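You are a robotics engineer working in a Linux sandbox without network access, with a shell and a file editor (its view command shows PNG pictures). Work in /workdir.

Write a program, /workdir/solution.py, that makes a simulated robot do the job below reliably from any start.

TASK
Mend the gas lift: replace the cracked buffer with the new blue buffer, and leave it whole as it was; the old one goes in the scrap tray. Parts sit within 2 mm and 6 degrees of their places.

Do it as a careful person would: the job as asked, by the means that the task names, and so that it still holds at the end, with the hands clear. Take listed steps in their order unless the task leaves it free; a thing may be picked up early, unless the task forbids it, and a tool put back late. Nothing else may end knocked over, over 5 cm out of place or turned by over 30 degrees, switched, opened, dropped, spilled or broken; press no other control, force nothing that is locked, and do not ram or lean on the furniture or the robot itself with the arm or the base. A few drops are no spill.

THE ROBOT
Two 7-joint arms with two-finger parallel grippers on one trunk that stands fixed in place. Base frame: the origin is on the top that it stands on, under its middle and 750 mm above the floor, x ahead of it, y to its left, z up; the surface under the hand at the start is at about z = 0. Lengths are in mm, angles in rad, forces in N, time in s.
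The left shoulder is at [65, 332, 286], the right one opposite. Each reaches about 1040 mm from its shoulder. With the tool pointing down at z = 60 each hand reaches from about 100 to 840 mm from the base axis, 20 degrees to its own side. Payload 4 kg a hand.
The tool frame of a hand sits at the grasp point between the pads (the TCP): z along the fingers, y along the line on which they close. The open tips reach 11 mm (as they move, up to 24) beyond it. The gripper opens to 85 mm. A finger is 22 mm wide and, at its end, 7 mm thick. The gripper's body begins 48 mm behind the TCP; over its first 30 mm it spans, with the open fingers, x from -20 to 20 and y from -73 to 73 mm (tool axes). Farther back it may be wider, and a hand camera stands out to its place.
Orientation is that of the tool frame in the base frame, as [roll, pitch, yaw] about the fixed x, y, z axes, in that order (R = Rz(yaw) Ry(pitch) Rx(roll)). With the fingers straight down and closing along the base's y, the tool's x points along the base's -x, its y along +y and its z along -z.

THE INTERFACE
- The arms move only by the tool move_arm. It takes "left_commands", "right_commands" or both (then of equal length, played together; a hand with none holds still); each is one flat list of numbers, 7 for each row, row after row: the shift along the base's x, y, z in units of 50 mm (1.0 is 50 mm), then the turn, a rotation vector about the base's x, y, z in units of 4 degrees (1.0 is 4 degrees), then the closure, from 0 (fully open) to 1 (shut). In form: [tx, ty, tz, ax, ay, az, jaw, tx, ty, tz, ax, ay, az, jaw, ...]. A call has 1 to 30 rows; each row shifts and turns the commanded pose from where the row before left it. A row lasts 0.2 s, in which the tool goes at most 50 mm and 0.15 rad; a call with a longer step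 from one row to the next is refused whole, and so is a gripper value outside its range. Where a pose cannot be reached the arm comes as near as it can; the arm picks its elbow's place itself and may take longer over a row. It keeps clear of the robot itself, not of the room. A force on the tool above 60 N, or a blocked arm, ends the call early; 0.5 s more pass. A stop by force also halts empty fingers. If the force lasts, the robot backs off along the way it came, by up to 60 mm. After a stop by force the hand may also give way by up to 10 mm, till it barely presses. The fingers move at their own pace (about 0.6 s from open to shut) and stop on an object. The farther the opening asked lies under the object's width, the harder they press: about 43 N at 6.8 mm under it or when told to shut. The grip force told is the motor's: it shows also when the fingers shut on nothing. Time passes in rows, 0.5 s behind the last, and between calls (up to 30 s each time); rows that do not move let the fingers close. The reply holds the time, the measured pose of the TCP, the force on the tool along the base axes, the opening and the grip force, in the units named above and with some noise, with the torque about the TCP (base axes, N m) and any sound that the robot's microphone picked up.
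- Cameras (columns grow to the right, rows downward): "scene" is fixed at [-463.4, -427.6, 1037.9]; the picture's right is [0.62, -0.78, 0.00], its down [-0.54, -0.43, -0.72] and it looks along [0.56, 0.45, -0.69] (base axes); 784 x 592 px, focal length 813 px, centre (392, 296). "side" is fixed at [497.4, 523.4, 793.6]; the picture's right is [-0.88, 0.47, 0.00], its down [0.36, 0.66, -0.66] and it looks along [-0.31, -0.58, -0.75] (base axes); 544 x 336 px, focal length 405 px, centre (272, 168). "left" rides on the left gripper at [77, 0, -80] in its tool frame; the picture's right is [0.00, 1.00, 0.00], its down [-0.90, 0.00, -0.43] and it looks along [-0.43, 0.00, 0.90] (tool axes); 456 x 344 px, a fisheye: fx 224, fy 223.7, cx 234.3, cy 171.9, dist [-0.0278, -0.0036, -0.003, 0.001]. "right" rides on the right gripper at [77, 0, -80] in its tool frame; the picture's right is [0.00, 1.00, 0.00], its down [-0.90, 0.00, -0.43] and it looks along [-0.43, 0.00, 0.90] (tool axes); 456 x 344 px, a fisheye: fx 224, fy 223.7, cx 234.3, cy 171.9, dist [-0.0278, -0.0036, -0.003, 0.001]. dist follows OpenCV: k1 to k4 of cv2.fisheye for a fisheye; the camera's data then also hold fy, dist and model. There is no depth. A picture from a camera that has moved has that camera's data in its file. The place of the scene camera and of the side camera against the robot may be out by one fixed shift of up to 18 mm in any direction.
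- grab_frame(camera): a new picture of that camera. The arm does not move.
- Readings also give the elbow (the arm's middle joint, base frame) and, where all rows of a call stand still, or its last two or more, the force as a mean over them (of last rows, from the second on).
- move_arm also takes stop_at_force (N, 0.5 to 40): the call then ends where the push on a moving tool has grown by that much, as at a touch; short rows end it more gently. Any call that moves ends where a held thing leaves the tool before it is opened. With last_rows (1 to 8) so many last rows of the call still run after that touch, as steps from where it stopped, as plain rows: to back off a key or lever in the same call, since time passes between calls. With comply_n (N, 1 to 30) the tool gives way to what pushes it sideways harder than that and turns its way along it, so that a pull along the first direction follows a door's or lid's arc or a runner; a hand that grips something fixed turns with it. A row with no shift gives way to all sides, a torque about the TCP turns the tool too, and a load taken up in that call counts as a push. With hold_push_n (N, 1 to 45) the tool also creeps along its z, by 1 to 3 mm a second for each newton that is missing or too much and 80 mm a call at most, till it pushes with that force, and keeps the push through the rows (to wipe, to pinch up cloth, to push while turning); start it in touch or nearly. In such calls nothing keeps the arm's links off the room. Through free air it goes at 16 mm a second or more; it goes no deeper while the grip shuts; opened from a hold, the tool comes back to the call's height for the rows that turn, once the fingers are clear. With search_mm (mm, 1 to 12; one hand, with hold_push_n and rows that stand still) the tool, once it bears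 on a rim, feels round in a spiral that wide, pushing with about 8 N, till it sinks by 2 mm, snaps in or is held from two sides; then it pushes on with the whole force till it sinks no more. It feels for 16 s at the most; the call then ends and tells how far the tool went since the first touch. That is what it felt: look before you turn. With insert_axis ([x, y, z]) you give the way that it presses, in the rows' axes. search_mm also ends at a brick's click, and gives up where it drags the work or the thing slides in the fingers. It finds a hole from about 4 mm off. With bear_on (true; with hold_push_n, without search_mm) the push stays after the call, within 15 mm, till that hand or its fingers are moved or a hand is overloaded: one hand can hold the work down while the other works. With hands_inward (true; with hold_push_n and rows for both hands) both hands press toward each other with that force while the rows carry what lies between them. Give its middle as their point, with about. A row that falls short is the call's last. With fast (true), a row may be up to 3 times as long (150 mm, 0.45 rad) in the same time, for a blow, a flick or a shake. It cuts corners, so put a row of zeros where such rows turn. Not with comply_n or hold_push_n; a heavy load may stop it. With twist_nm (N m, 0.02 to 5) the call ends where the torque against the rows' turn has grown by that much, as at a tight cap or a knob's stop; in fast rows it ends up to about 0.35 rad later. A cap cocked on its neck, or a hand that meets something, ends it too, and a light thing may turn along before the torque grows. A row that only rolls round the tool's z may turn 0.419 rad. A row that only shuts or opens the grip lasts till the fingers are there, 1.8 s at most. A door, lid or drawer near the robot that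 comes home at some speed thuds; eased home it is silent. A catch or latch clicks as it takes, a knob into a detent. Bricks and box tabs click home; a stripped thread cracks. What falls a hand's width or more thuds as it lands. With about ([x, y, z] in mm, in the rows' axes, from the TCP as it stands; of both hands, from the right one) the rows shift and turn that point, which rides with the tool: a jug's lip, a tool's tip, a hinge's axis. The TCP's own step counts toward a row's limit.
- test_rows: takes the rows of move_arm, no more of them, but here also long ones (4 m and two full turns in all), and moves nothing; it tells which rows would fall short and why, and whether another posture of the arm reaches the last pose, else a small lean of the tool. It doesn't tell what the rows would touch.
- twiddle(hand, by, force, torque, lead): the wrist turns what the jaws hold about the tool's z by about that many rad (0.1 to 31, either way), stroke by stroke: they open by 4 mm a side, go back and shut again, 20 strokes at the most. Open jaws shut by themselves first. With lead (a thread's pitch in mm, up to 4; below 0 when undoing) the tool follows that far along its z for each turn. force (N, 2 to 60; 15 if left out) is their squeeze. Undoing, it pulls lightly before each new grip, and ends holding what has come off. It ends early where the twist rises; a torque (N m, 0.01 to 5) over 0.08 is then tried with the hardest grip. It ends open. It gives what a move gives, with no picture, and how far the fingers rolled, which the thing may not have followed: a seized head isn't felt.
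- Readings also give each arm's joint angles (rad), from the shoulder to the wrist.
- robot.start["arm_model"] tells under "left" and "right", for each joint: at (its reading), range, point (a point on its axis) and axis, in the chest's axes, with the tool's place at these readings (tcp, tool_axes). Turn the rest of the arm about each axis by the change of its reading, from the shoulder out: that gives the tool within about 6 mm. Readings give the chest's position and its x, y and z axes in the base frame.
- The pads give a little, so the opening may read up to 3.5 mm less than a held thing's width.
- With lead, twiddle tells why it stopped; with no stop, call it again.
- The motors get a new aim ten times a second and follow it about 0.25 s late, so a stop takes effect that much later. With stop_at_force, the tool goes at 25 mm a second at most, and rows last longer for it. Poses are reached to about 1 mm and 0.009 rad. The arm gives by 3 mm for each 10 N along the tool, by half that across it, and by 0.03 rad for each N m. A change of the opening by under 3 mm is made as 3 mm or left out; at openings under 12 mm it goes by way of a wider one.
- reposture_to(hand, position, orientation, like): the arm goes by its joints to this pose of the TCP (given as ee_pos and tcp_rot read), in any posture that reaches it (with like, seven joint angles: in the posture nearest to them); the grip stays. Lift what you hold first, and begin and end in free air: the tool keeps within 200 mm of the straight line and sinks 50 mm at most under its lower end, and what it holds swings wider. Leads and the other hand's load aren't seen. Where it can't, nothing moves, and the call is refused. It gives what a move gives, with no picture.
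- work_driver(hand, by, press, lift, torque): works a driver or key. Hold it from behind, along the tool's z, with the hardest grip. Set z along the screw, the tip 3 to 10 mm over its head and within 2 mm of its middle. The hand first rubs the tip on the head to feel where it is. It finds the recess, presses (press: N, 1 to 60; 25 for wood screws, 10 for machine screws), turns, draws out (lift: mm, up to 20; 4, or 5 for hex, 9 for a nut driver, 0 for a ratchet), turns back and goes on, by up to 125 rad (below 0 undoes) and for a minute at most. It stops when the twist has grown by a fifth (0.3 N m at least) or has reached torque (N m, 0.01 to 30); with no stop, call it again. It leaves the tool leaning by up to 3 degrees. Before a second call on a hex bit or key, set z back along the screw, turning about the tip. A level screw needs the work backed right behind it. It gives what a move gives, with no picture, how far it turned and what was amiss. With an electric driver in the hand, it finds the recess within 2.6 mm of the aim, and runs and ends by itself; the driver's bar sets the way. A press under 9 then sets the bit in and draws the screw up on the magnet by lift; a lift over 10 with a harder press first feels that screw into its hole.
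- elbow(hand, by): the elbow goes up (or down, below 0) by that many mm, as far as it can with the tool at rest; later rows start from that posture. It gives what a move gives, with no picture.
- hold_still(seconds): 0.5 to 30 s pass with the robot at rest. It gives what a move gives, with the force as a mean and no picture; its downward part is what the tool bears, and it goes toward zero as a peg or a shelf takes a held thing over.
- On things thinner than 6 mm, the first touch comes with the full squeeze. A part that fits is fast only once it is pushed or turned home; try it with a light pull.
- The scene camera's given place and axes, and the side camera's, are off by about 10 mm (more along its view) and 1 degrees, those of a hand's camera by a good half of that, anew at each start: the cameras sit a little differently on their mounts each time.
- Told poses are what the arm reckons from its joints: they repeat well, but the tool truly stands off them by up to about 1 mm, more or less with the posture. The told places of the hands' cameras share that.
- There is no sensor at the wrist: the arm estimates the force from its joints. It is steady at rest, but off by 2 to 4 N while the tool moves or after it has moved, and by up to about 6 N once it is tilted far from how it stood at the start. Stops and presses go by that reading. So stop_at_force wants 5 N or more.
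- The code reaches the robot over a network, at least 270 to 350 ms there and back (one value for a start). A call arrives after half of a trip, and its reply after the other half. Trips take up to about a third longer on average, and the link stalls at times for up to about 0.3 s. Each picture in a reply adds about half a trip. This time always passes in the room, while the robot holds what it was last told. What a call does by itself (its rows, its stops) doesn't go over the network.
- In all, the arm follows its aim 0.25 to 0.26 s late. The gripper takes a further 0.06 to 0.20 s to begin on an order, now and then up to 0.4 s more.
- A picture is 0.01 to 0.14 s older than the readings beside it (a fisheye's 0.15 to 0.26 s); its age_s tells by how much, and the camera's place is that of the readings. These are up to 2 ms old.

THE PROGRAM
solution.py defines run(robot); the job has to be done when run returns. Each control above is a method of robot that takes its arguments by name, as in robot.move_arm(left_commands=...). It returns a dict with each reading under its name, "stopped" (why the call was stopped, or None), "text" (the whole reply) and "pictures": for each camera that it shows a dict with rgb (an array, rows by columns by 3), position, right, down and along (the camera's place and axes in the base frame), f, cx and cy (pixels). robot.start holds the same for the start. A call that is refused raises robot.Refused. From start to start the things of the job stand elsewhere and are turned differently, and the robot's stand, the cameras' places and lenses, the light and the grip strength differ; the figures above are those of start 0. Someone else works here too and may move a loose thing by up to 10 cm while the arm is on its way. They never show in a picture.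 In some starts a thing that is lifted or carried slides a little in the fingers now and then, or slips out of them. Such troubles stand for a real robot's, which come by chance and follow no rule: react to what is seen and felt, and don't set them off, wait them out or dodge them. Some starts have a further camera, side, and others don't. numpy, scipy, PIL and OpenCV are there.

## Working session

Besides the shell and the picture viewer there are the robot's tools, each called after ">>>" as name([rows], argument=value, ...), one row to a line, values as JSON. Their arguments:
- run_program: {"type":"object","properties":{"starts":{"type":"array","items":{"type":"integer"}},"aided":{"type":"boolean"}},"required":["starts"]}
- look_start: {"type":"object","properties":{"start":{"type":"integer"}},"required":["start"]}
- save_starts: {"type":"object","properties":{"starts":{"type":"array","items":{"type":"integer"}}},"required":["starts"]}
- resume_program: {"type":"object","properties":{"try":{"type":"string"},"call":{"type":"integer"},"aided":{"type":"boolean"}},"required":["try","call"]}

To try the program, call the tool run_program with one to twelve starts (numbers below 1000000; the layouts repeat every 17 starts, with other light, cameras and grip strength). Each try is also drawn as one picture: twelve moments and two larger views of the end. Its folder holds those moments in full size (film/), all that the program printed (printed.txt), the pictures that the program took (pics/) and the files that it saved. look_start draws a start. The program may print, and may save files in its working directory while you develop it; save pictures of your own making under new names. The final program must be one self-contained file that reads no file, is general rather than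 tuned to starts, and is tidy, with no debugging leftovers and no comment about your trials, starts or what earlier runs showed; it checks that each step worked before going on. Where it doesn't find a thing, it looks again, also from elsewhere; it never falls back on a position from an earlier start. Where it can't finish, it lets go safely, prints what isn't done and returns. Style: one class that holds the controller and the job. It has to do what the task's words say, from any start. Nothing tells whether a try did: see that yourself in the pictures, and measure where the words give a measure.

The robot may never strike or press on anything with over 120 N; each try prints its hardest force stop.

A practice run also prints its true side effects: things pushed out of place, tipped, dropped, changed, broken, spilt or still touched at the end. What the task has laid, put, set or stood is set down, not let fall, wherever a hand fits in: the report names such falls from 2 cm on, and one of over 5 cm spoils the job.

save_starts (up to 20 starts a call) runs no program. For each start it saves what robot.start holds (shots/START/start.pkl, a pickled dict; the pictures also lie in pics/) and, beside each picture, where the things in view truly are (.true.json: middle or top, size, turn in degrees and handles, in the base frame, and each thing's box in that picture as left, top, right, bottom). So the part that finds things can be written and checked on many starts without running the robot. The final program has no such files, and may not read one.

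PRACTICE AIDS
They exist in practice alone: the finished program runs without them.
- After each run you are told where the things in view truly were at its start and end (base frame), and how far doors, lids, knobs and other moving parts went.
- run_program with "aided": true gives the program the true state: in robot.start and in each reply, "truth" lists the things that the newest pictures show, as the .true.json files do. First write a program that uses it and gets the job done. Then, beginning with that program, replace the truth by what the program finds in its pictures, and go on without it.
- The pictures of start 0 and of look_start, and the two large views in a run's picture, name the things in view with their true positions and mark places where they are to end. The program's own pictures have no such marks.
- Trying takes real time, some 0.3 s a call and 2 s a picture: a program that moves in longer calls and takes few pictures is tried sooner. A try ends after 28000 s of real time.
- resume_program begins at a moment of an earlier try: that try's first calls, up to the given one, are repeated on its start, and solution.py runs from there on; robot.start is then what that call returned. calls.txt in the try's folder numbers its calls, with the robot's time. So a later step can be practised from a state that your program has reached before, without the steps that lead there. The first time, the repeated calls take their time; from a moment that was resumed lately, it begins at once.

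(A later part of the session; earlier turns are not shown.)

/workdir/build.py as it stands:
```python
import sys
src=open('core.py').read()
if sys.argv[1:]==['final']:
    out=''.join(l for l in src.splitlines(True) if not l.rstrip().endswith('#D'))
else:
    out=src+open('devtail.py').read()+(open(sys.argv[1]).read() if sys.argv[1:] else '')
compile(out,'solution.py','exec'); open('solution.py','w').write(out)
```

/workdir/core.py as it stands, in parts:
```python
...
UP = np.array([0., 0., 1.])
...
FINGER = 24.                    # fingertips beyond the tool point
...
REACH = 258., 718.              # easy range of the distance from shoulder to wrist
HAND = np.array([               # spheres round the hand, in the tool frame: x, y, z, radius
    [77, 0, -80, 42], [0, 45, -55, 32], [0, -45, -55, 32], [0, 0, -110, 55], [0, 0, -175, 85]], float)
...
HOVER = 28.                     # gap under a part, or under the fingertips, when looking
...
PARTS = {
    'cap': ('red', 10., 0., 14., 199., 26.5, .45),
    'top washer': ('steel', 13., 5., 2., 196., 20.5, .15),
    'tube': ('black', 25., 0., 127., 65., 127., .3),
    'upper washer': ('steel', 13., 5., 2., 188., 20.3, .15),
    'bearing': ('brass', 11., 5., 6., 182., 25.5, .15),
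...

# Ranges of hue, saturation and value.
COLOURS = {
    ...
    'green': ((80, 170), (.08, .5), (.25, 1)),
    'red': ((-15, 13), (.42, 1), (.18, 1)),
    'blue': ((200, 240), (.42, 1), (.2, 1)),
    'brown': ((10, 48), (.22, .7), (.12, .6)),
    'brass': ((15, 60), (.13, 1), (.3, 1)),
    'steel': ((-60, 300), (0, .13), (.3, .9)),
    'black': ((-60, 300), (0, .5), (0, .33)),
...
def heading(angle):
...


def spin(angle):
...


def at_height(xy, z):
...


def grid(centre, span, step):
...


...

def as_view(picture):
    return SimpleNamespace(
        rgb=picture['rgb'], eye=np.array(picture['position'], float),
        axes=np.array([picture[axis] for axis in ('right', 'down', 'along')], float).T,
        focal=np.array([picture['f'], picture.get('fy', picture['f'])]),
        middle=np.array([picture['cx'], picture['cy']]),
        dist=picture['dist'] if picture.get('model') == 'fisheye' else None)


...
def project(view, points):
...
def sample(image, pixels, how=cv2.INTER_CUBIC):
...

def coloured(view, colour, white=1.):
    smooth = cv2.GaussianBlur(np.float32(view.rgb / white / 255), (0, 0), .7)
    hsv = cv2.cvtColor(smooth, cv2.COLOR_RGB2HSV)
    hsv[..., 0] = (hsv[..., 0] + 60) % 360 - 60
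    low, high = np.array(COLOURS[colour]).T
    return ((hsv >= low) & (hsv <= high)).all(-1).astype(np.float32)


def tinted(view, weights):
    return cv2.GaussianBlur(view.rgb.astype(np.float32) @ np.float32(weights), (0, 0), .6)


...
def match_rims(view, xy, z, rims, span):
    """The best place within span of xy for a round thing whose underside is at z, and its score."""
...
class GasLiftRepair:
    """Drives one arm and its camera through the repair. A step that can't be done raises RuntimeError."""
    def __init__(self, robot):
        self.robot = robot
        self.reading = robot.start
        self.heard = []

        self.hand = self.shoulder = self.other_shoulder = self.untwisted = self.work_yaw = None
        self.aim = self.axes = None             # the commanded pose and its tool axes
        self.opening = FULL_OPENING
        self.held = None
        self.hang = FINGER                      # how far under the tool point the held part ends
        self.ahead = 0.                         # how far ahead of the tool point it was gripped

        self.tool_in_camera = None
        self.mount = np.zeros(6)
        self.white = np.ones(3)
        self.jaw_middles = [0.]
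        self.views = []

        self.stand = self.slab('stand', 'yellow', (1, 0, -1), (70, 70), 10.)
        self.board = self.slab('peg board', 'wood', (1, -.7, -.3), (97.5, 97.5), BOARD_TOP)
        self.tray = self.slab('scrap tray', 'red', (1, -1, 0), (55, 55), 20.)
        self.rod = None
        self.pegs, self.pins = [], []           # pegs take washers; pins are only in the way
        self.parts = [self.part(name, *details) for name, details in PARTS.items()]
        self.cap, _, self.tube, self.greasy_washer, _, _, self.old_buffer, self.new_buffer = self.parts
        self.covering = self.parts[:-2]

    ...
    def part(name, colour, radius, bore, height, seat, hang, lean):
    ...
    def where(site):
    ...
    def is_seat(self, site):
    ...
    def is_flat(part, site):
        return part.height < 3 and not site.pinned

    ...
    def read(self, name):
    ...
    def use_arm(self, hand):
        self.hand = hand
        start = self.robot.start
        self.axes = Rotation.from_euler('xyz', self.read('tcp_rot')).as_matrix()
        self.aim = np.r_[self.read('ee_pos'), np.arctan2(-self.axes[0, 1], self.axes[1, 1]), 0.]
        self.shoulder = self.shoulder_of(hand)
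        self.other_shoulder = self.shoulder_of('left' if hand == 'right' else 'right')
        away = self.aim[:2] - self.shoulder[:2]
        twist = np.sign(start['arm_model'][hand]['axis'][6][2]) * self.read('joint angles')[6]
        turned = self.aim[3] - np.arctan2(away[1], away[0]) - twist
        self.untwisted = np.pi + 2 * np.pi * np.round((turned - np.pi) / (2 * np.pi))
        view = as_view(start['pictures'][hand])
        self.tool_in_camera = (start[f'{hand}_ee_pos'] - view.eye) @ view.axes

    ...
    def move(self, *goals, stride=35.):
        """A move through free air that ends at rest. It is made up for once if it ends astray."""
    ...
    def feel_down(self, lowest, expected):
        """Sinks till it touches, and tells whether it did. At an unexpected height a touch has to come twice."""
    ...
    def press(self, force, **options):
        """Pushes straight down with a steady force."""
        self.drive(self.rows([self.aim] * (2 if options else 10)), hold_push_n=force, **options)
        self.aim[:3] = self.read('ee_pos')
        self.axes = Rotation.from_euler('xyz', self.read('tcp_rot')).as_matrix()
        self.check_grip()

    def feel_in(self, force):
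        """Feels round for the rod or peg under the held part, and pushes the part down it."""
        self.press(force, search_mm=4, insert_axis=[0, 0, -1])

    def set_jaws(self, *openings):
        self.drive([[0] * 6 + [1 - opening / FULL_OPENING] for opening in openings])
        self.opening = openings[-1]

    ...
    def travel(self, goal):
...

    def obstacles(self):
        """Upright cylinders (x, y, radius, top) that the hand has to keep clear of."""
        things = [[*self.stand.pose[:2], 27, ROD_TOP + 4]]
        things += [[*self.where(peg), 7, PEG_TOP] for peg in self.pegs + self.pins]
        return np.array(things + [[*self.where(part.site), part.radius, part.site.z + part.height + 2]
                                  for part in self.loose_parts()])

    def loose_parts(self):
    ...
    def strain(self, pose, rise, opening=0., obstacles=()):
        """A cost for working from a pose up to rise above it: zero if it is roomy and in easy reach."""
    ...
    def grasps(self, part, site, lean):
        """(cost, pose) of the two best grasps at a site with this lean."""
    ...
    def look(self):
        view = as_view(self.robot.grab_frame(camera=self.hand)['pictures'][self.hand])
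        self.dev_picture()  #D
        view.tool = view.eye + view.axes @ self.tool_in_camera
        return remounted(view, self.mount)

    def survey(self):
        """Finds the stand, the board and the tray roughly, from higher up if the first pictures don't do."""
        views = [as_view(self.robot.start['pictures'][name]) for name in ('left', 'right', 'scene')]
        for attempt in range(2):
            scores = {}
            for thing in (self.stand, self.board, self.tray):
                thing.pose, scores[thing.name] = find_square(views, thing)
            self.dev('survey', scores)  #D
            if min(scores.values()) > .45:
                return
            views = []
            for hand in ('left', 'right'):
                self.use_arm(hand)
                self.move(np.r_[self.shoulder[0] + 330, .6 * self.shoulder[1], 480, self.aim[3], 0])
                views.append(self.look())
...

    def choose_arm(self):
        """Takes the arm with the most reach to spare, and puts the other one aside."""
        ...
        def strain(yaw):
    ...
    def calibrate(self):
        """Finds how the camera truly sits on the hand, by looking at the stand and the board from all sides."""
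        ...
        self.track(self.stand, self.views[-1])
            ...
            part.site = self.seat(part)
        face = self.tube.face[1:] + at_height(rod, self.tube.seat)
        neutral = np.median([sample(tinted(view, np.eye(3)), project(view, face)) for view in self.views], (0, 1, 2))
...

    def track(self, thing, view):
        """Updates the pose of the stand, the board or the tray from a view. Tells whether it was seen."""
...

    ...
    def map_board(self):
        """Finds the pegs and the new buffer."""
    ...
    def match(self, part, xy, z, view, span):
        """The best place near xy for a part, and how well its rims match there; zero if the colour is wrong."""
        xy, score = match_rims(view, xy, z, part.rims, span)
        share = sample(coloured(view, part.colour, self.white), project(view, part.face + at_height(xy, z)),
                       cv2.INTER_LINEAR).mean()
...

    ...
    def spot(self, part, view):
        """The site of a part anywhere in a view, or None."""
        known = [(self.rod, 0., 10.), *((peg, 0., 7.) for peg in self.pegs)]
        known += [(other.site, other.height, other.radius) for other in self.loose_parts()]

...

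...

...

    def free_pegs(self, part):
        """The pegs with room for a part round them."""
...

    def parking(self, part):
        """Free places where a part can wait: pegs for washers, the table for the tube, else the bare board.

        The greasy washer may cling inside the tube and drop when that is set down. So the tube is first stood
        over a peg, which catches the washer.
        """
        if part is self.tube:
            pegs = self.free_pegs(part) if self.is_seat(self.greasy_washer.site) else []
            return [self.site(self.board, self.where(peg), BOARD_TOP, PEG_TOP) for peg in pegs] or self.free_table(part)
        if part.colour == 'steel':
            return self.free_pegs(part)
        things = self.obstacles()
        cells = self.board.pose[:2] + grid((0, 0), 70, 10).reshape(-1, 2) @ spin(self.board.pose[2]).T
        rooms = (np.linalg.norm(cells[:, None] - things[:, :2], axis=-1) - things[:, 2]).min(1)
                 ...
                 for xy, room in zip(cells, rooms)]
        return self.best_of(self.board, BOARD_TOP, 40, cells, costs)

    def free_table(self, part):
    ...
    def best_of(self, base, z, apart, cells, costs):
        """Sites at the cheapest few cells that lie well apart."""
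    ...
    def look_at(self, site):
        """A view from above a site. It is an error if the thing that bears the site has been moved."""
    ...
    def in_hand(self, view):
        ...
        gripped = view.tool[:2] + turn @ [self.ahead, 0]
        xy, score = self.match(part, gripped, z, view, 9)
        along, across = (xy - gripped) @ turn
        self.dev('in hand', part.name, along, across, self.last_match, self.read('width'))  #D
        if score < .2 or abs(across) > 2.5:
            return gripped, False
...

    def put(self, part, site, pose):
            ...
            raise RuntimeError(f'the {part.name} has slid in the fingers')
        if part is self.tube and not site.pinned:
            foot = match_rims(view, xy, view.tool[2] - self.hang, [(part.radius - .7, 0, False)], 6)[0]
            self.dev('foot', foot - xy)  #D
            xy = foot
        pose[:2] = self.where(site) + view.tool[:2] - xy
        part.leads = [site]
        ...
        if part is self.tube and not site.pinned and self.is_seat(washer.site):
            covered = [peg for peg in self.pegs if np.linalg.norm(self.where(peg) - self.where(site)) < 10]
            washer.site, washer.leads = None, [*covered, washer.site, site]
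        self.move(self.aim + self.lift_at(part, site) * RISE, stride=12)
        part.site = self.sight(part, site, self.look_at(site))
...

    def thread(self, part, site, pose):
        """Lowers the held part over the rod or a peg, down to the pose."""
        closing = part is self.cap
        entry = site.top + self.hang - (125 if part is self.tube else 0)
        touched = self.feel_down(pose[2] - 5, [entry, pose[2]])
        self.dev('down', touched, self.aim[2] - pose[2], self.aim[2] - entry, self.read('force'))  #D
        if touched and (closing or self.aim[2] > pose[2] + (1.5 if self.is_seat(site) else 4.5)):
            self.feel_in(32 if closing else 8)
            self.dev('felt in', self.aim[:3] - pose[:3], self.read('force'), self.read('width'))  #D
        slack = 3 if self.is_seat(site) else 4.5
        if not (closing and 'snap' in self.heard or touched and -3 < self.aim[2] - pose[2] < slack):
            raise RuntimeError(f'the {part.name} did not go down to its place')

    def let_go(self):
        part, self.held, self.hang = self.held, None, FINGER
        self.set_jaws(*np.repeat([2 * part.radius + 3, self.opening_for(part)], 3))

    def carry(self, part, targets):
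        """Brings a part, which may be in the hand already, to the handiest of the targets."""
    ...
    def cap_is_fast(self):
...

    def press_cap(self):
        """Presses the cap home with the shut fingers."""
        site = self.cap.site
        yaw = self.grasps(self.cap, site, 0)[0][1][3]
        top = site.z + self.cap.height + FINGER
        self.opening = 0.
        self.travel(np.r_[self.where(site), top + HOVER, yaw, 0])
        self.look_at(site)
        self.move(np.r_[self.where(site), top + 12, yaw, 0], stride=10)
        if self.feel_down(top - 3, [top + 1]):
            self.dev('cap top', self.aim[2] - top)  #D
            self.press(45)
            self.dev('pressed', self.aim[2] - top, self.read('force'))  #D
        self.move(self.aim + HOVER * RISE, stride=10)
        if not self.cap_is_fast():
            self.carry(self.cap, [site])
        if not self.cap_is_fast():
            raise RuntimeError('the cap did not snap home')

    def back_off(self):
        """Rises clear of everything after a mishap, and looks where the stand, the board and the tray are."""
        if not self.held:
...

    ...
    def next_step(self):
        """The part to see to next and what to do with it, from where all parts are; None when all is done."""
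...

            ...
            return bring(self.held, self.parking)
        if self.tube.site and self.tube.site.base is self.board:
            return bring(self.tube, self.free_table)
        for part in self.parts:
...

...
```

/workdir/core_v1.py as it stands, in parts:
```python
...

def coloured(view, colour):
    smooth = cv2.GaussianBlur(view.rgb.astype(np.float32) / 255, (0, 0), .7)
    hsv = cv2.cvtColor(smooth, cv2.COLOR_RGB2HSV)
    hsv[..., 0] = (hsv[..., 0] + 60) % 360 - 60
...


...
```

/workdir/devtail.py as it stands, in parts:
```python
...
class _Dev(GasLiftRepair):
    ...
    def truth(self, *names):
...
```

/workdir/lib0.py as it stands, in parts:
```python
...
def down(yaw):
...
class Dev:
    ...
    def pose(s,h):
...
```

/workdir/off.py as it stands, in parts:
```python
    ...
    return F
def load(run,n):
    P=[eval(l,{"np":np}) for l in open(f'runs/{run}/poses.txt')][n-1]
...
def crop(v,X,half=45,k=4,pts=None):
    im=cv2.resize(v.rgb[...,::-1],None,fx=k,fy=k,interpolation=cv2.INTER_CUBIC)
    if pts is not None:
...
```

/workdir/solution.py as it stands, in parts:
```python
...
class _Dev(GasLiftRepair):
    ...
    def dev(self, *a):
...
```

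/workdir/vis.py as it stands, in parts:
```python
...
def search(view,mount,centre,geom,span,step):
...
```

View /workdir/v/a.png

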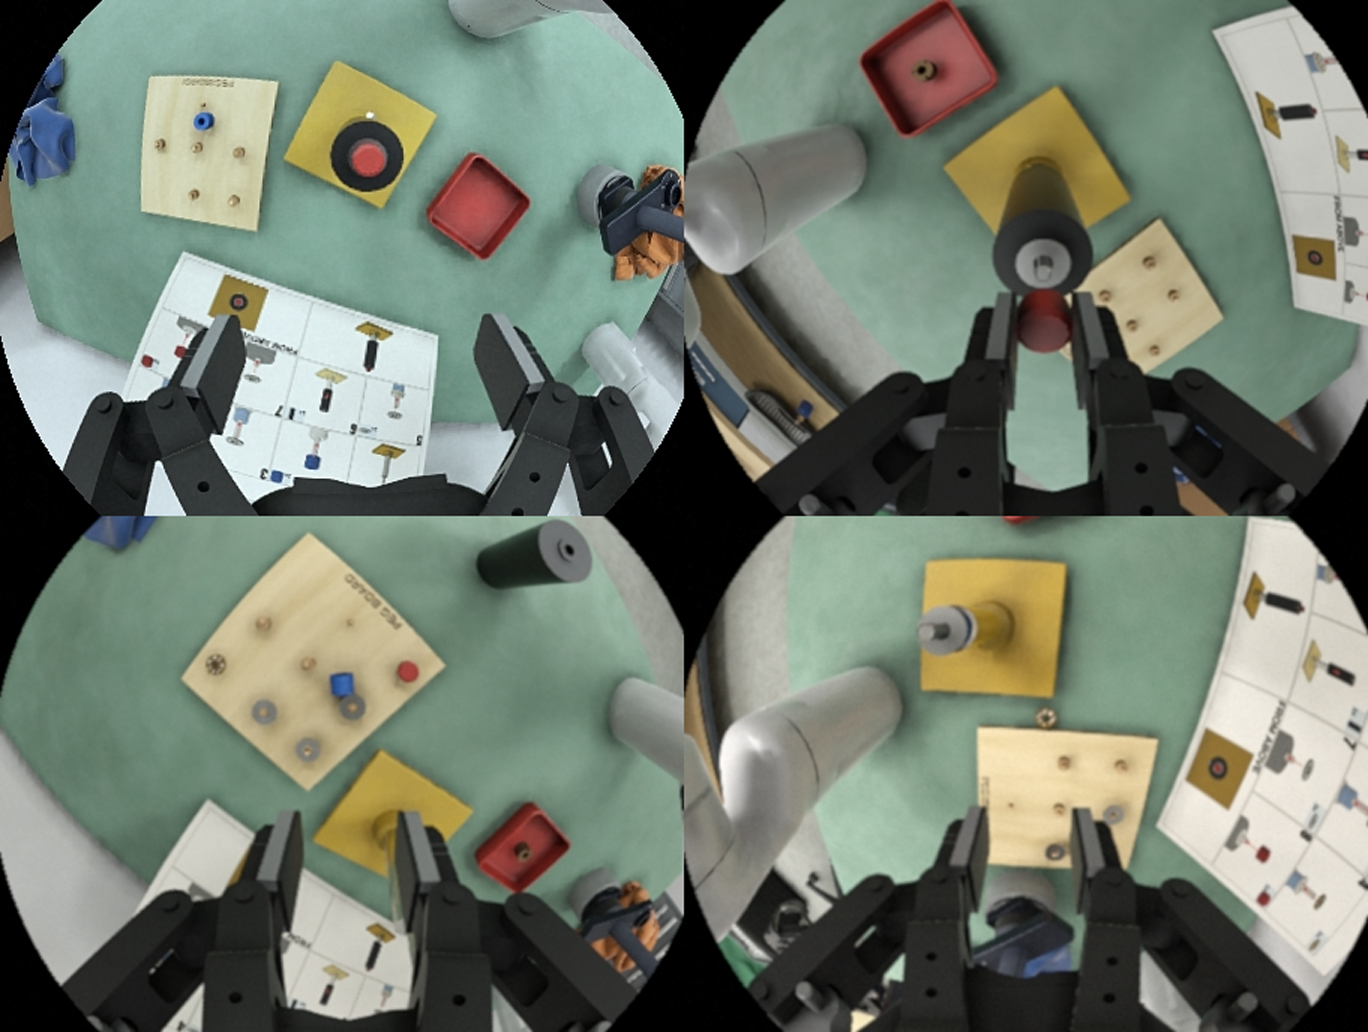

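```bash
cd /workdir
cat > v/wb.py <<'E'
import sys,re,glob; sys.path.insert(0,'/workdir')
from off import *
R=[]
for run in sorted(glob.glob('runs/02[5678]_start*')):
    L=open(run+'/log.txt').read()
    m=re.search(r'calibration.*\[(.*)\]\n',L)
    if not m: continue
    c=np.array(m.group(1).split(),float)
    if '28_start24' in run: c[3:5]=475,-364
    for cam in ('left','right','scene'):
        j=json.load(open(f'{run}/pics/000_{cam}.json')); j['rgb']=cv2.imread(f'{run}/pics/000_{cam}.png')[...,::-1].copy(); v=as_view(j)
        im=v.rgb.astype(np.float32)
        px=project(v,at_height(grid(c[3:5],50,5),9)); h,w=im.shape[:2]
        if not ((px>5).all() and (px[...,0]<w-5).all() and (px[...,1]<h-5).all()): continue
        B=sample(im,px).reshape(-1,3); B=B[B.sum(1)>330]
        if len(B)<300: continue
        b=np.median(B,0)
        if b[0]-b[2]<12: continue
        g=im[328:342,200:260].reshape(-1,3).mean(0)
        hsv=cv2.cvtColor(im/255,cv2.COLOR_RGB2HSV)
        t=np.median(im[(hsv[...,0]>70)&(hsv[...,0]<190)&(hsv[...,1]>.1)&(hsv[...,2]>.25)],0)
        R.append((run[5:],cam,b,g,t))
def hs(x): return cv2.cvtColor(np.float32(x/255)[None],cv2.COLOR_RGB2HSV)[0]
for cams in (('left','right'),('scene',)):
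  S=[r for r in R if r[1] in cams]; B,G,T=(np.array([r[k] for r in S]) for k in (2,3,4))
  print(cams,len(S),'grip',np.median(G,0),'table',np.median(T,0))
  for name,W in (('none',np.ones_like(G)),('grip',G),('table',T/np.median(T,0))):
    H=hs(B/(W/W.mean(1,keepdims=True))); print(name,np.percentile(H,[0,5,50,95,100],axis=0).T.round(2).tolist())
E
python3 v/wb.py
```

```text
('left', 'right') 67 grip [47.3  47.03 45.04] table [117. 137. 116.]
none [[36.24, 38.08, 41.76, 47.64, 62.52], [0.16, 0.24, 0.29, 0.35, 0.37], [0.64, 0.66, 0.81, 0.93, 0.98]]
grip [[37.44, 38.55, 43.43, 48.08, 51.33], [0.16, 0.16, 0.23, 0.27, 0.29], [0.63, 0.64, 0.77, 0.9, 0.95]]
table [[35.47, 37.39, 38.99, 42.88, 44.39], [0.25, 0.28, 0.3, 0.33, 0.34], [0.66, 0.68, 0.81, 0.96, 0.98]]
('scene',) 32 grip [120.36 133.99 118.54] table [104. 125. 106.]
none [[37.17, 37.19, 40.39, 45.09, 45.7], [0.24, 0.25, 0.32, 0.39, 0.4], [0.63, 0.66, 0.76, 0.84, 0.88]]
grip [[11.36, 12.18, 33.99, 59.1, 77.89], [0.11, 0.16, 0.26, 0.34, 0.35], [0.57, 0.6, 0.76, 0.85, 0.85]]
table [[37.68, 37.99, 40.05, 43.98, 44.07], [0.27, 0.27, 0.31, 0.34, 0.34], [0.63, 0.64, 0.76, 0.84, 0.84]]
```

```bash
cd /workdir; python3 - <<'E'
s=open('core.py').read()
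def rep(a,b,n=1):
    global s
    assert s.count(a)==n,(s.count(a),a)
    s=s.replace(a,b)
def between(a,b,new):
    global s
    i=s.index(a); k=s.index(b,i); s=s[:i]+new+s[k:]
rep('''def as_view(picture):
    return SimpleNamespace(
        rgb=picture['rgb'], eye=''','''def colour_cast(picture):
    """A camera's gains for red, green and blue, judged by the green table top."""
    rgb = np.float32(picture['rgb'])
    hue, saturation, value = cv2.split(cv2.cvtColor(rgb / 255, cv2.COLOR_RGB2HSV))
    gains = np.median(rgb[(hue > 70) & (hue < 190) & (saturation > .07) & (value > .25)], 0) / TABLE_TOP
    return np.float32(gains / gains.mean())


def as_view(picture, cast):
    return SimpleNamespace(
        rgb=np.float32(picture['rgb']) / cast, eye=''')
rep('''# Ranges of hue''','''TABLE_TOP = 117, 137, 120       # its red, green and blue in white light

# Ranges of hue''')
rep('''def coloured(view, colour, white=1.):
    smooth = cv2.GaussianBlur(np.float32(view.rgb / white / 255), (0, 0), .7)
''','''def coloured(view, colour):
    smooth = cv2.GaussianBlur(view.rgb / 255, (0, 0), .7)
''')
s=s.replace("view.rgb.astype(np.float32)","view.rgb")
rep("        self.white = np.ones(3)\n","        self.casts = {name: colour_cast(robot.start['pictures'][name]) for name in ('left', 'right', 'scene')}\n")
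rep("as_view(start['pictures'][hand])","as_view(start['pictures'][hand], self.casts[hand])")
rep("['pictures'][self.hand])","['pictures'][self.hand], self.casts[self.hand])")
rep("[as_view(self.robot.start['pictures'][name]) for name in ('left', 'right', 'scene')]","[as_view(self.robot.start['pictures'][name], cast) for name, cast in self.casts.items()]")
between("        face = self.tube.face[1:]","    def track(","\n")
rep("coloured(view, part.colour, self.white)","coloured(view, part.colour)")
open('core.py','w').write(s)
o=open('off.py').read()
o=o.replace("v=as_view(j)\n","v=as_view(j,cast(run,P[1]))\n").replace("def load(run,n):","import functools\n@functools.lru_cache(None)\ndef cast(run,cam): return colour_cast({'rgb':cv2.imread(f'runs/{run}/pics/000_{cam}.png')[...,::-1]})\ndef parts(): return {n:GasLiftRepair.part(n,*d) for n,d in PARTS.items()}\ndef load(run,n):")
o=o.replace("im=cv2.resize(v.rgb[...,::-1]","im=cv2.resize(np.uint8(v.rgb.clip(0,255))[...,::-1]")
open('off.py','w').write(o)
E
cat > v/hs.py <<'E'
import sys,re,glob,collections; sys.path.insert(0,'/workdir')
from off import *
PA=parts(); D=collections.defaultdict(list)
for run in sorted(glob.glob('runs/02[68]_start*')):
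    r=run[5:]; seen=set()
    for l in open(run+'/log.txt'):
        m=re.search(r'p(\d+) (sight|in hand) (.*?) (seat|-?[\d.]+) ',l)
        if not m or float(l.split()[-2 if m.group(2)=='sight' else -3])<.24: continue
        p=PA[m.group(3)]; key=(p.colour,m.group(2),m.group(4)=='seat')
        if key in seen: continue
        v=load(r,int(m.group(1)))
        z=v.tool[2]-v.hang if m.group(2)=='in hand' else p.seat if m.group(4)=='seat' else float(m.group(4))
        xy,s=match_rims(v,v.tool[:2],z,p.rims,6)
        if s<.24: continue
        seen.add(key)
        c=sample(cv2.GaussianBlur(v.rgb,(0,0),.7),project(v,p.face+at_height(xy,z))).reshape(-1,3)
        h=cv2.cvtColor(c[None]/255,cv2.COLOR_RGB2HSV)[0]; h[:,0]=(h[:,0]+60)%360-60
        D[key].append(np.r_[np.median(h,0),sample(coloured(v,p.colour),project(v,p.face+at_height(xy,z))).mean()])
for k in sorted(D): print(k,len(D[k]),np.percentile(D[k],[0,50,100],axis=0).T.round(2).tolist())
E
python3 v/hs.py
```

```text
('black', 'in hand', False) 23 [[-23.13, 13.29, 33.63], [0.03, 0.06, 0.12], [0.12, 0.15, 0.27], [0.63, 1.0, 1.0]]
('black', 'sight', False) 23 [[-21.52, 10.3, 31.65], [0.03, 0.06, 0.11], [0.14, 0.16, 0.22], [1.0, 1.0, 1.0]]
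('black', 'sight', True) 23 [[-11.55, 17.98, 34.94], [0.03, 0.07, 0.1], [0.12, 0.14, 0.19], [1.0, 1.0, 1.01]]
('blue', 'in hand', False) 16 [[218.61, 220.42, 221.94], [0.54, 0.68, 0.73], [0.24, 0.34, 0.46], [0.64, 0.94, 1.0]]
('blue', 'sight', False) 16 [[218.35, 219.26, 220.49], [0.56, 0.63, 0.66], [0.55, 0.61, 0.71], [1.0, 1.01, 1.01]]
('blue', 'sight', True) 15 [[217.92, 219.23, 220.44], [0.6, 0.64, 0.67], [0.49, 0.56, 0.62], [0.75, 0.82, 0.9]]
('brass', 'in hand', False) 17 [[31.75, 34.42, 37.69], [0.28, 0.37, 0.47], [0.32, 0.43, 0.53], [0.54, 0.71, 0.89]]
('brass', 'sight', False) 17 [[29.89, 33.28, 36.35], [0.26, 0.3, 0.36], [0.53, 0.57, 0.66], [0.81, 0.93, 0.97]]
('brass', 'sight', True) 14 [[31.25, 34.06, 37.48], [0.23, 0.26, 0.4], [0.38, 0.5, 0.58], [0.82, 0.87, 0.92]]
('brown', 'in hand', False) 16 [[26.9, 28.48, 30.28], [0.44, 0.47, 0.49], [0.18, 0.22, 0.28], [0.75, 0.96, 1.0]]
('brown', 'sight', False) 16 [[27.25, 28.33, 30.3], [0.43, 0.45, 0.46], [0.38, 0.46, 0.56], [0.99, 1.0, 1.0]]
('brown', 'sight', True) 16 [[28.76, 30.15, 31.77], [0.43, 0.45, 0.47], [0.28, 0.33, 0.46], [0.84, 0.93, 0.98]]
('red', 'in hand', False) 21 [[1.74, 2.99, 4.17], [0.41, 0.66, 0.69], [0.29, 0.34, 0.48], [0.42, 0.95, 1.0]]
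('red', 'sight', False) 23 [[2.3, 3.41, 4.1], [0.58, 0.67, 0.7], [0.54, 0.64, 0.75], [0.96, 1.0, 1.01]]
('red', 'sight', True) 23 [[2.51, 3.05, 3.67], [0.61, 0.66, 0.68], [0.52, 0.62, 0.77], [1.0, 1.0, 1.0]]
('steel', 'in hand', False) 23 [[14.65, 25.02, 41.19], [0.04, 0.07, 0.09], [0.33, 0.47, 0.7], [0.71, 1.0, 1.01]]
('steel', 'sight', False) 23 [[15.65, 24.09, 40.65], [0.05, 0.07, 0.25], [0.4, 0.5, 0.63], [0.0, 1.0, 1.01]]
('steel', 'sight', True) 23 [[14.19, 23.62, 43.23], [0.05, 0.07, 0.08], [0.38, 0.48, 0.61], [0.99, 1.0, 1.0]]
```

```bash
cd /workdir; stat -c '%y %n' runs/028_start25/solution.py runs/028_start25/pics/000_left.png runs/028_start25/log.txt runs/028_start30/log.txt runs/028_start19/log.txt; nproc; python3 - <<'E'
s=open('core.py').read()
def rep(a,b,n=1):
    global s
    assert s.count(a)==n,(s.count(a),a)
    s=s.replace(a,b)
def between(a,b,new):
    global s
    i=s.index(a); k=s.index(b,i); s=s[:i]+new+s[k:]
rep("'red': ((-15, 13), (.42, 1), (.18, 1))","'red': ((-15, 13), (.33, 1), (.18, 1))")
rep("'brass': ((15, 60), (.13, 1), (.3, 1))","'brass': ((15, 60), (.15, 1), (.25, 1))")
rep("'steel': ((-60, 300), (0, .13), (.3, .9))","'steel': ((-60, 300), (0, .15), (.27, .9))")
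rep("known = [(self.rod, 0., 10.), *((peg, 0., 7.) for peg in self.pegs)]","known = [(self.rod, 0., 10.), *((peg, 0., 7.) for peg in self.pegs + self.pins)]")
rep("""        xy, score = self.match(part, gripped, z, view, 9)
        along, across = (xy - gripped) @ turn
        self.dev('in hand', part.name, along, across, self.last_match, self.read('width'))  #D
        if score < .2 or abs(across) > 2.5:""","""        xy, score = match_rims(view, gripped, z, part.rims, 9)
        along, across = (xy - gripped) @ turn
        self.dev('in hand', part.name, along, across, score, self.read('width'))  #D
        if score < .17 or abs(across) > 3.2:""")
between("    def thread(self","    def let_go",'''    def thread(self, part, site, pose):
        """Lowers the held part over the rod or a peg, down to the pose, feeling for the hole where it catches."""
        entry = site.top + self.hang - (125 if part is self.tube else 0)
        slack = 3 if self.is_seat(site) else 4.5
        for attempt in range(3):
            if attempt:
                self.press(8, search_mm=4, insert_axis=[0, 0, -1])
            if self.aim[2] > pose[2] + slack:
                self.feel_down(pose[2] - 8, [entry, pose[2]])
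            short = self.read('ee_pos')[2] - pose[2]
            self.dev('down', attempt, short, self.aim[2] - entry, self.read('force'))  #D
            if -5 < short < slack:
                return
            if short < 0:
                break
        raise RuntimeError(f'the {part.name} did not go down to its place')

''')
between("    def feel_in(self","    def set_jaws","")
between("    def press_cap(self","    def back_off",'''    def press_cap(self):
        """Presses the cap home with the shut fingers. If it won't snap, it is taken off to be set on anew."""
        site = self.cap.site
        yaw = self.grasps(self.cap, site, 0)[0][1][3]
        top = site.z + self.cap.height + FINGER
        self.opening = 0.
        self.travel(np.r_[self.where(site), top + HOVER, yaw, 0])
        self.look_at(site)
        self.move(np.r_[self.where(site), top + 12, yaw, 0], stride=10)
        for attempt in range(2):
            if not self.cap_is_fast() and self.feel_down(top - 6, [top, top + 1]):
                self.dev('cap top', self.aim[2] - top)  #D
                self.press(45)
                self.dev('pressed', self.aim[2] - top, self.read('force'))  #D
                self.move(np.r_[self.where(site), top + 12, yaw, 0], stride=10)
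        self.move(np.r_[self.where(site), top + HOVER, yaw, 0], stride=10)
        if not self.cap_is_fast():
            self.carry(self.cap, self.parking(self.cap))
            raise RuntimeError('the cap did not snap home')

''')
open('core.py','w').write(s)
E
grep "cap top\|pressed\|snap" runs/028_start{27,29,30}/log.txt | cut -c1-130; python3 build.py
```

```text
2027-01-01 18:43:48.589829922 +0000 runs/028_start25/solution.py
1970-01-01 00:00:00.000000000 +0000 runs/028_start25/pics/000_left.png
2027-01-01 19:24:50.869986531 +0000 runs/028_start25/log.txt
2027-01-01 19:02:08.061929050 +0000 runs/028_start30/log.txt
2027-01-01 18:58:36.161386703 +0000 runs/028_start19/log.txt
2
runs/028_start27/log.txt:762 c375 p70 cap top 0.40
runs/028_start27/log.txt:765 c376 p70 TEXT heard: snap
runs/028_start27/log.txt:765 c376 p70 pressed -1.40 [-2.1, 12.5, 45.5]
runs/028_start29/log.txt:830 c427 p86 cap top 0.30
runs/028_start29/log.txt:833 c428 p86 TEXT heard: snap
runs/028_start29/log.txt:833 c428 p86 pressed -1.50 [-12.2, -0.2, 45.1]
runs/028_start30/log.txt:593 c291 p52 cap top 0.00
runs/028_start30/log.txt:596 c292 p52 TEXT heard: snap
runs/028_start30/log.txt:596 c292 p52 pressed -1.70 [-10.6, 2.1, 46.2]
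```

>>> run_program(starts=[24,23,29,25])

```text
start 24: the program ran to its end; ended at 995 s after 615 calls; force stops 0; side effects: none; picture: runs/029_start24/film.png
truly, at the start (base frame, mm): gas lift stand middle [294.0, -257.0, 105.0], turned -61.0 degrees; blue buffer middle [441.0, -388.0, 18.0], turned -149.0 degrees; outer tube middle [294.0, -257.0, 130.0], turned -61.0 degrees; thrust washer middle [294.0, -257.0, 197.0], turned -61.0 degrees; retaining cap middle [294.0, -257.0, 206.0], turned -61.0 degrees; scrap top [208.0, -98.0, 4.0], turned -66.0 degrees; gas lift leaflet middle [552.0, -42.0, 133.0], turned -54.0 degrees; peg board middle [475.0, -364.0, 13.0], turned -44.0 degrees
truly, at the end (base frame, mm): gas lift stand middle [294.0, -257.0, 105.0], turned -61.0 degrees; blue buffer middle [441.0, -388.0, 18.0], turned -149.0 degrees; thrust washer middle [294.0, -257.0, 181.0], turned -61.0 degrees; ball bearing middle [294.0, -257.0, 185.0], turned -61.0 degrees; thrust washer middle [515.0, -314.0, 22.0], turned 23.0 degrees; outer tube middle [295.0, -455.0, 66.0], turned -61.0 degrees; thrust washer middle [514.0, -410.0, 19.0], turned -61.0 degrees; retaining cap middle [477.0, -463.0, 16.0], turned -61.0 degrees; cracked buffer middle [294.0, -257.0, 171.0], turned -61.0 degrees; scrap top [208.0, -98.0, 4.0], turned -66.0 degrees; scrap tray middle [208.0, -98.0, 15.0], turned -66.0 degrees; peg board middle [475.0, -364.0, 13.0], turned -44.0 degrees
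Stopped because the upper washer was not found. Not done: put the cracked buffer in the scrap tray, fit the new buffer, fit the upper washer, fit the tube, fit the top washer, fit the cap.

start 23: the program ran to its end; ended at 602 s after 291 calls; force stops 0; side effects: none; picture: runs/029_start23/film.png
truly, at the start (base frame, mm): gas lift stand middle [320.0, 109.0, 105.0], turned -78.0 degrees; blue buffer middle [258.0, -165.0, 18.0], turned 129.0 degrees; outer tube middle [320.0, 109.0, 130.0], turned -78.0 degrees; thrust washer middle [320.0, 109.0, 197.0], turned -78.0 degrees; retaining cap middle [320.0, 109.0, 206.0], turned -78.0 degrees; scrap top [227.0, 292.0, 4.0], turned -75.0 degrees; gas lift leaflet middle [575.0, 65.0, 133.0], turned -86.0 degrees; peg board middle [315.0, -89.0, 13.0], turned -92.0 degrees; scrap tray middle [227.0, 292.0, 15.0], turned -75.0 degrees
truly, at the end (base frame, mm): gas lift stand middle [320.0, 109.0, 105.0], turned -78.0 degrees; blue buffer middle [320.0, 108.0, 171.0], turned 125.0 degrees; outer tube middle [320.0, 108.0, 130.0], turned -85.0 degrees; thrust washer middle [320.0, 109.0, 197.0], turned -79.0 degrees; retaining cap middle [320.0, 109.0, 206.0], turned -74.0 degrees; cracked buffer middle [231.0, 292.0, 13.0], turned -81.0 degrees; scrap top [227.0, 293.0, 4.0], turned -75.0 degrees; gas lift leaflet middle [575.0, 65.0, 133.0], turned -86.0 degrees; peg board middle [315.0, -90.0, 13.0], turned -92.0 degrees; scrap tray middle [227.0, 293.0, 15.0], turned -75.0 degrees
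The gas lift is mended.

start 29: the program ran to its end; ended at 589 s after 292 calls; force stops 0; side effects: none; picture: runs/029_start29/film.png
truly, at the start (base frame, mm): gas lift stand middle [297.0, -301.0, 105.0], turned -40.0 degrees; blue buffer middle [493.0, -527.0, 18.0], turned 5.0 degrees; outer tube middle [297.0, -301.0, 130.0], turned -40.0 degrees; thrust washer middle [297.0, -301.0, 197.0], turned -40.0 degrees; retaining cap middle [297.0, -301.0, 206.0], turned -40.0 degrees; scrap top [160.0, -211.0, 4.0], turned -47.0 degrees
truly, at the end (base frame, mm): gas lift stand middle [297.0, -301.0, 105.0], turned -40.0 degrees; blue buffer middle [297.0, -301.0, 171.0], turned 4.0 degrees; outer tube middle [296.0, -300.0, 130.0], turned -40.0 degrees; thrust washer middle [297.0, -300.0, 197.0], turned -40.0 degrees; retaining cap middle [297.0, -301.0, 206.0], turned -39.0 degrees; cracked buffer middle [158.0, -215.0, 13.0], turned -52.0 degrees; scrap top [160.0, -211.0, 4.0], turned -47.0 degrees; scrap tray middle [160.0, -211.0, 15.0], turned -47.0 degrees; peg board middle [460.0, -438.0, 13.0], turned -33.0 degrees; gas lift leaflet middle [649.0, -149.0, 133.0], turned -43.0 degrees
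The gas lift is mended.

start 25: the program ran to its end; ended at 610 s after 293 calls; force stops 0; side effects: none; picture: runs/029_start25/film.png
truly, at the start (base frame, mm): gas lift stand middle [348.0, 111.0, 105.0], turned -110.0 degrees; blue buffer middle [284.0, -134.0, 18.0], turned -118.0 degrees; outer tube middle [348.0, 111.0, 130.0], turned -110.0 degrees; thrust washer middle [348.0, 111.0, 197.0], turned -110.0 degrees; retaining cap middle [348.0, 111.0, 206.0], turned -110.0 degrees; scrap top [208.0, 286.0, 4.0], turned -95.0 degrees; gas lift leaflet middle [609.0, 190.0, 133.0], turned -91.0 degrees; peg board middle [299.0, -91.0, 13.0], turned -90.0 degrees
truly, at the end (base frame, mm): gas lift stand middle [348.0, 111.0, 105.0], turned -110.0 degrees; blue buffer middle [349.0, 111.0, 171.0], turned -68.0 degrees; outer tube middle [348.0, 111.0, 130.0], turned -111.0 degrees; thrust washer middle [349.0, 111.0, 197.0], turned -110.0 degrees; retaining cap middle [348.0, 111.0, 206.0], turned -111.0 degrees; cracked buffer middle [207.0, 285.0, 13.0], turned -110.0 degrees; scrap top [208.0, 286.0, 4.0], turned -95.0 degrees; gas lift leaflet middle [609.0, 190.0, 133.0], turned -91.0 degrees; peg board middle [299.0, -91.0, 13.0], turned -90.0 degrees; scrap tray middle [208.0, 286.0, 15.0], turned -95.0 degrees
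The gas lift is mended.
```

```bash
cd /workdir; for s in 24 23 29 25; do echo "== $s"; grep "MISHAP\|REFUSED\|heard\|ASTRAY\|left the tool" runs/029_start$s/log.txt | cut -c1-125 | head -8; done; sed -n '/STEP tube/,/MISHAP/p' runs/029_start24/log.txt | grep -v "track\|sites\|spot" | cut -c1-130; grep -h "foot\|sight tube 9" runs/02[89]_start*/log.txt | grep -A1 foot | grep "sight tube 9" | awk '{print $7,$8}' | tr '\n' ' '; cat > v/a.py <<'E'
import sys; sys.path.insert(0,'/workdir')
from off import *
ims=[]
for n in (17,21,23):
    v=load('029_start24',n); ims.append(crop(v,[515,-314,20],half=40,k=5))
cv2.imwrite('v/a.png',np.hstack(ims))
E
python3 v/a.py
```

```text
== 24
71 c42 p9 TEXT heard: pop
172 c84 p16 TEXT heard: thud
274 c144 p30 REFUSED [123.37 -256.74 260.00 1.60 0.00] 8 right hand would fall short: row 7 (row 7: the arm would meet the ro
294 c156 p33 MISHAP the upper washer was not found 70.40 [378.37 -383.96 260.00 1.00 0.00]
362 c201 p45 REFUSED [144.31 -318.22 260.00 1.00 0.00] 8 right hand would fall short: row 6, 7 (row 6: the arm would meet the
362 c202 p45 REFUSED [144.31 -318.22 260.00 1.60 0.00] 8 right hand would fall short: row 6, 7 (row 6: the arm would meet the
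380 c214 p48 MISHAP the upper washer was not found 85.30 [438.68 -325.17 260.00 1.00 0.00]
450 c259 p60 REFUSED [201.63 -379.54 260.00 1.00 0.00] 8 right hand would fall short: row 2, 3, 4, 5, 6, 7 (row 2: the arm wo
== 23
68 c42 p9 TEXT heard: pop
163 c85 p16 TEXT heard: thud
595 c287 p52 TEXT heard: snap
597 c288 p52 ASTRAY [0.00 1.32 -13.10 0.00 0.00]
599 c289 p52 ASTRAY [0.00 -1.48 -12.50 0.00 0.00]
599 c289 p52 MISHAP the arm did not get to where it was sent 0.00 [319.62 107.40 236.50 -0.20 0.00]
== 29
68 c42 p9 TEXT heard: pop
159 c84 p16 TEXT heard: thud
583 c288 p52 TEXT heard: snap
585 c289 p52 ASTRAY [0.00 0.00 -12.90 0.00 0.00]
586 c290 p52 ASTRAY [0.00 -1.08 -4.60 0.00 0.00]
586 c290 p52 MISHAP the arm did not get to where it was sent 0.00 [296.35 -301.40 244.40 -1.30 0.00]
== 25
70 c42 p9 TEXT heard: pop
169 c86 p16 TEXT heard: thud
604 c289 p52 TEXT heard: snap
606 c290 p52 ASTRAY [0.00 0.00 -13.20 0.00 0.00]
608 c291 p52 ASTRAY [0.00 0.00 -12.80 0.00 0.00]
608 c291 p52 MISHAP the arm did not get to where it was sent 0.00 [347.86 110.69 236.20 -0.20 0.00]
126 c68 p14 STEP tube
126 c69 p14 plan tube 0.00 [293.46 -256.84 192.00 1.00 0.00] [517.28 -321.06 136.00 1.00 0.00]
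134 c72 p15 sight tube seat [0.20 0.00] 0.69 1.00
151 c76 p15 grip tube 50.00 37.80 [0.2, -0.5, 1.5] [-0.41 0.00 -0.40]
153 c77 p15 lifted [2.1, -0.8, -4.3] [-0.31 -0.10 -0.70]
163 c81 p16 in hand tube 1.67 0.18 0.46 50.00
163 c81 p16 foot [-1.10 -1.90]
169 c83 p16 touch [0.10]
172 c84 p16 TEXT heard: thud
174 c86 p17 sight tube 9.00 [-0.35 1.85] 0.65 1.00
174 c86 p17 STEP tube
174 c87 p17 plan tube 0.00 [515.92 -318.17 136.00 1.00 0.00] [293.50 -456.93 127.00 1.00 0.00]
178 c90 p18 sight tube 9.00 [-0.20 0.20] 0.65 1.00
186 c93 p18 grip tube 50.00 37.70 [0.6, -0.6, 1.5] [0.54 0.55 0.00]
189 c94 p18 lifted [1.2, -0.7, -5.3] [0.34 0.85 -0.30]
197 c98 p19 in hand tube -0.44 -0.05 0.42 50.00
197 c98 p19 foot [-0.90 -1.90]
203 c100 p19 touch [-0.10]
208 c103 p20 sight tube 0.00 [1.10 2.25] 0.60 1.00
208 c103 p20 STEP upper washer
215 c107 p21 sight upper washer 18.00 [-0.75 2.80] 0.18 0.03
222 c111 p22 sight upper washer seat [-1.70 -3.00] 0.24 0.17
229 c115 p23 sight upper washer 9.00 [2.45 4.30] 0.19 0.06
274 c144 p30 REFUSED [123.37 -256.74 260.00 1.60 0.00] 8 right hand would fall short: row 7 (row 7: the arm would meet the robot's
294 c156 p33 MISHAP the upper washer was not found 70.40 [378.37 -383.96 260.00 1.00 0.00]
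[-0.40 -0.75] [0.95 0.40] [0.55 1.85] [0.35 0.00] [1.30 0.75] [1.70 -0.15] [0.20 1.50] [1.10 -0.35] [1.30 -0.55] [0.95 0.00] [0.75 -0.35] [-0.55 -1.30] [1.15 -0.55] [-0.35 1.85] [3.00 -0.20] [0.75 -0.40] 
```

View /workdir/v/a.png

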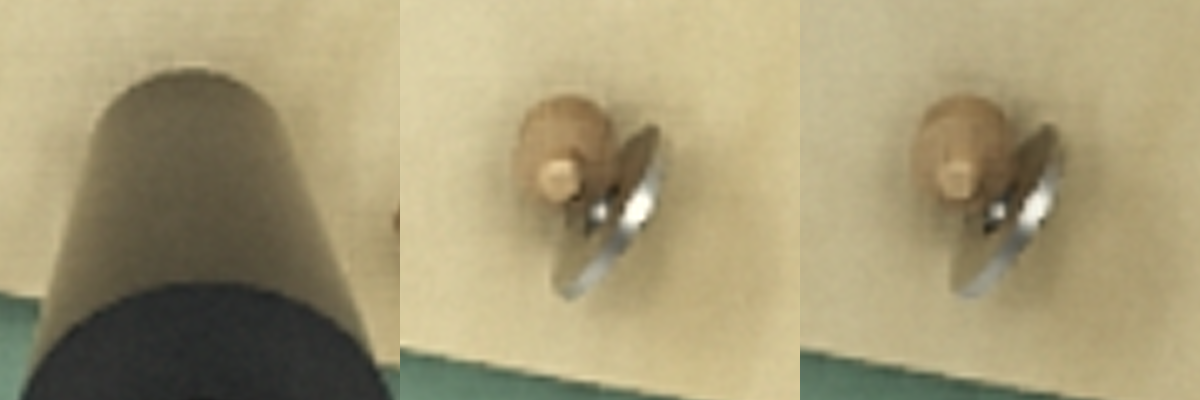

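```bash
cd /workdir
python3 - <<'E'
s=open('core.py').read()
def rep(a,b,n=1):
    global s
    assert s.count(a)==n,(s.count(a),a)
    s=s.replace(a,b)
def between(a,b,new):
    global s
    i=s.index(a); k=s.index(b,i); s=s[:i]+new+s[k:]
between("        if part is self.tube and not site.pinned:\n            foot","        pose[:2] = self.where(site) + view.tool","")
rep("return part.height < 3 and not site.pinned","return part.height < 3 and site.z < 12")
between("        The greasy washer may cling","        if part.colour == 'steel':\n            return self.free_pegs",'''        The greasy washer may cling inside the tube and drop when that is set down. So the tube is first stood
        over the cap, whose top catches the washer where the fingers can get round it.
        """
        if part is self.tube:
            catcher = self.cap.site
            if self.is_seat(self.greasy_washer.site) and self.room(self.where(catcher), self.cap) > part.radius + 3:
                return [self.site(catcher.base, self.where(catcher), catcher.z, catcher.z + self.cap.height + 2)]
            return self.free_table(part)
''')
between("        things = self.obstacles()\n        cells = self.board","        return self.best_of(self.board",'''        cells = self.board.pose[:2] + grid((0, 0), 70, 5).reshape(-1, 2) @ spin(self.board.pose[2]).T
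        rooms = np.array([self.room(xy, part) for xy in cells])
        costs = [self.strain(np.r_[xy, 35, self.work_yaw, 0], 150 if part is self.cap else 40) + .2 * max(42 - room, 0)
                 + 50 * (room < part.radius + 7) + 50 * (part is self.cap and room < 31)
                 for xy, room in zip(cells, rooms)]
''')
rep('''    def free_pegs(self, part):''','''    def room(self, xy, part):
        """The distance from a point to the nearest thing other than this part."""
        things = self.obstacles(part)
        return (np.linalg.norm(things[:, :2] - xy, axis=1) - things[:, 2]).min()

    def free_pegs(self, part):''')
rep("    def obstacles(self):","    def obstacles(self, but=None):")
rep("for part in self.loose_parts()])","for part in self.loose_parts() if part is not but])")
rep('''            covered = [peg for peg in self.pegs if np.linalg.norm(self.where(peg) - self.where(site)) < 10]
            washer.site, washer.leads = None, [*covered, washer.site, site]
''','''            under = self.site(site.base, self.where(site), site.z + self.cap.height * bool(site.top))
            washer.site, washer.leads = None, [under, washer.site]
''')
rep('''        if self.tube.site and self.tube.site.base is self.board:
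''','''        if self.tube.site and not self.tube.site.pinned and (self.tube.site.top or self.tube.site.base):
''')
rep('''        self.aim[:3] = self.read('ee_pos')
        self.axes''','''        self.aim[:3] = self.read('ee_pos') - (0 if options else GIVE * force) * UP
        self.axes''')
rep("HAND = np.array([","GIVE = .55                      # by which the arm yields to a steady push, per newton\nHAND = np.array([")
open('core.py','w').write(s)
E
cat > p5.py <<'E'
def run(robot):
    j=_Dev(robot); j.survey(); j.choose_arm(); j.calibrate(); j.map_board()
    while True:
        part,act=j.next_step()
        if part is j.tube: break
        act()
    t=j.tube
    k=int(abs(j.stand.pose[0]*7+j.stand.pose[1]*3)//5)%4
    off=[2,3,4,0][k]*heading(j.stand.pose[2]*17)
    sites=j.parking(t); sites[0].spot+=off
    j.carry(t,sites)
    print('off',off,'tube seen',j.where(t.site)-j.where(j.cap.site),j.heard)
    for _ in range(2):
        part,act=j.next_step(); act()
    w=j.greasy_washer
    print('washer',w.site.z,j.where(w.site)-j.where(j.cap.site),j.last_match,j.truth('washer','cap'))
    j.carry(w,j.parking(w)); print(j.truth('washer','cap'))
E
python3 build.py p5.py
```

```text
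(no output)
```

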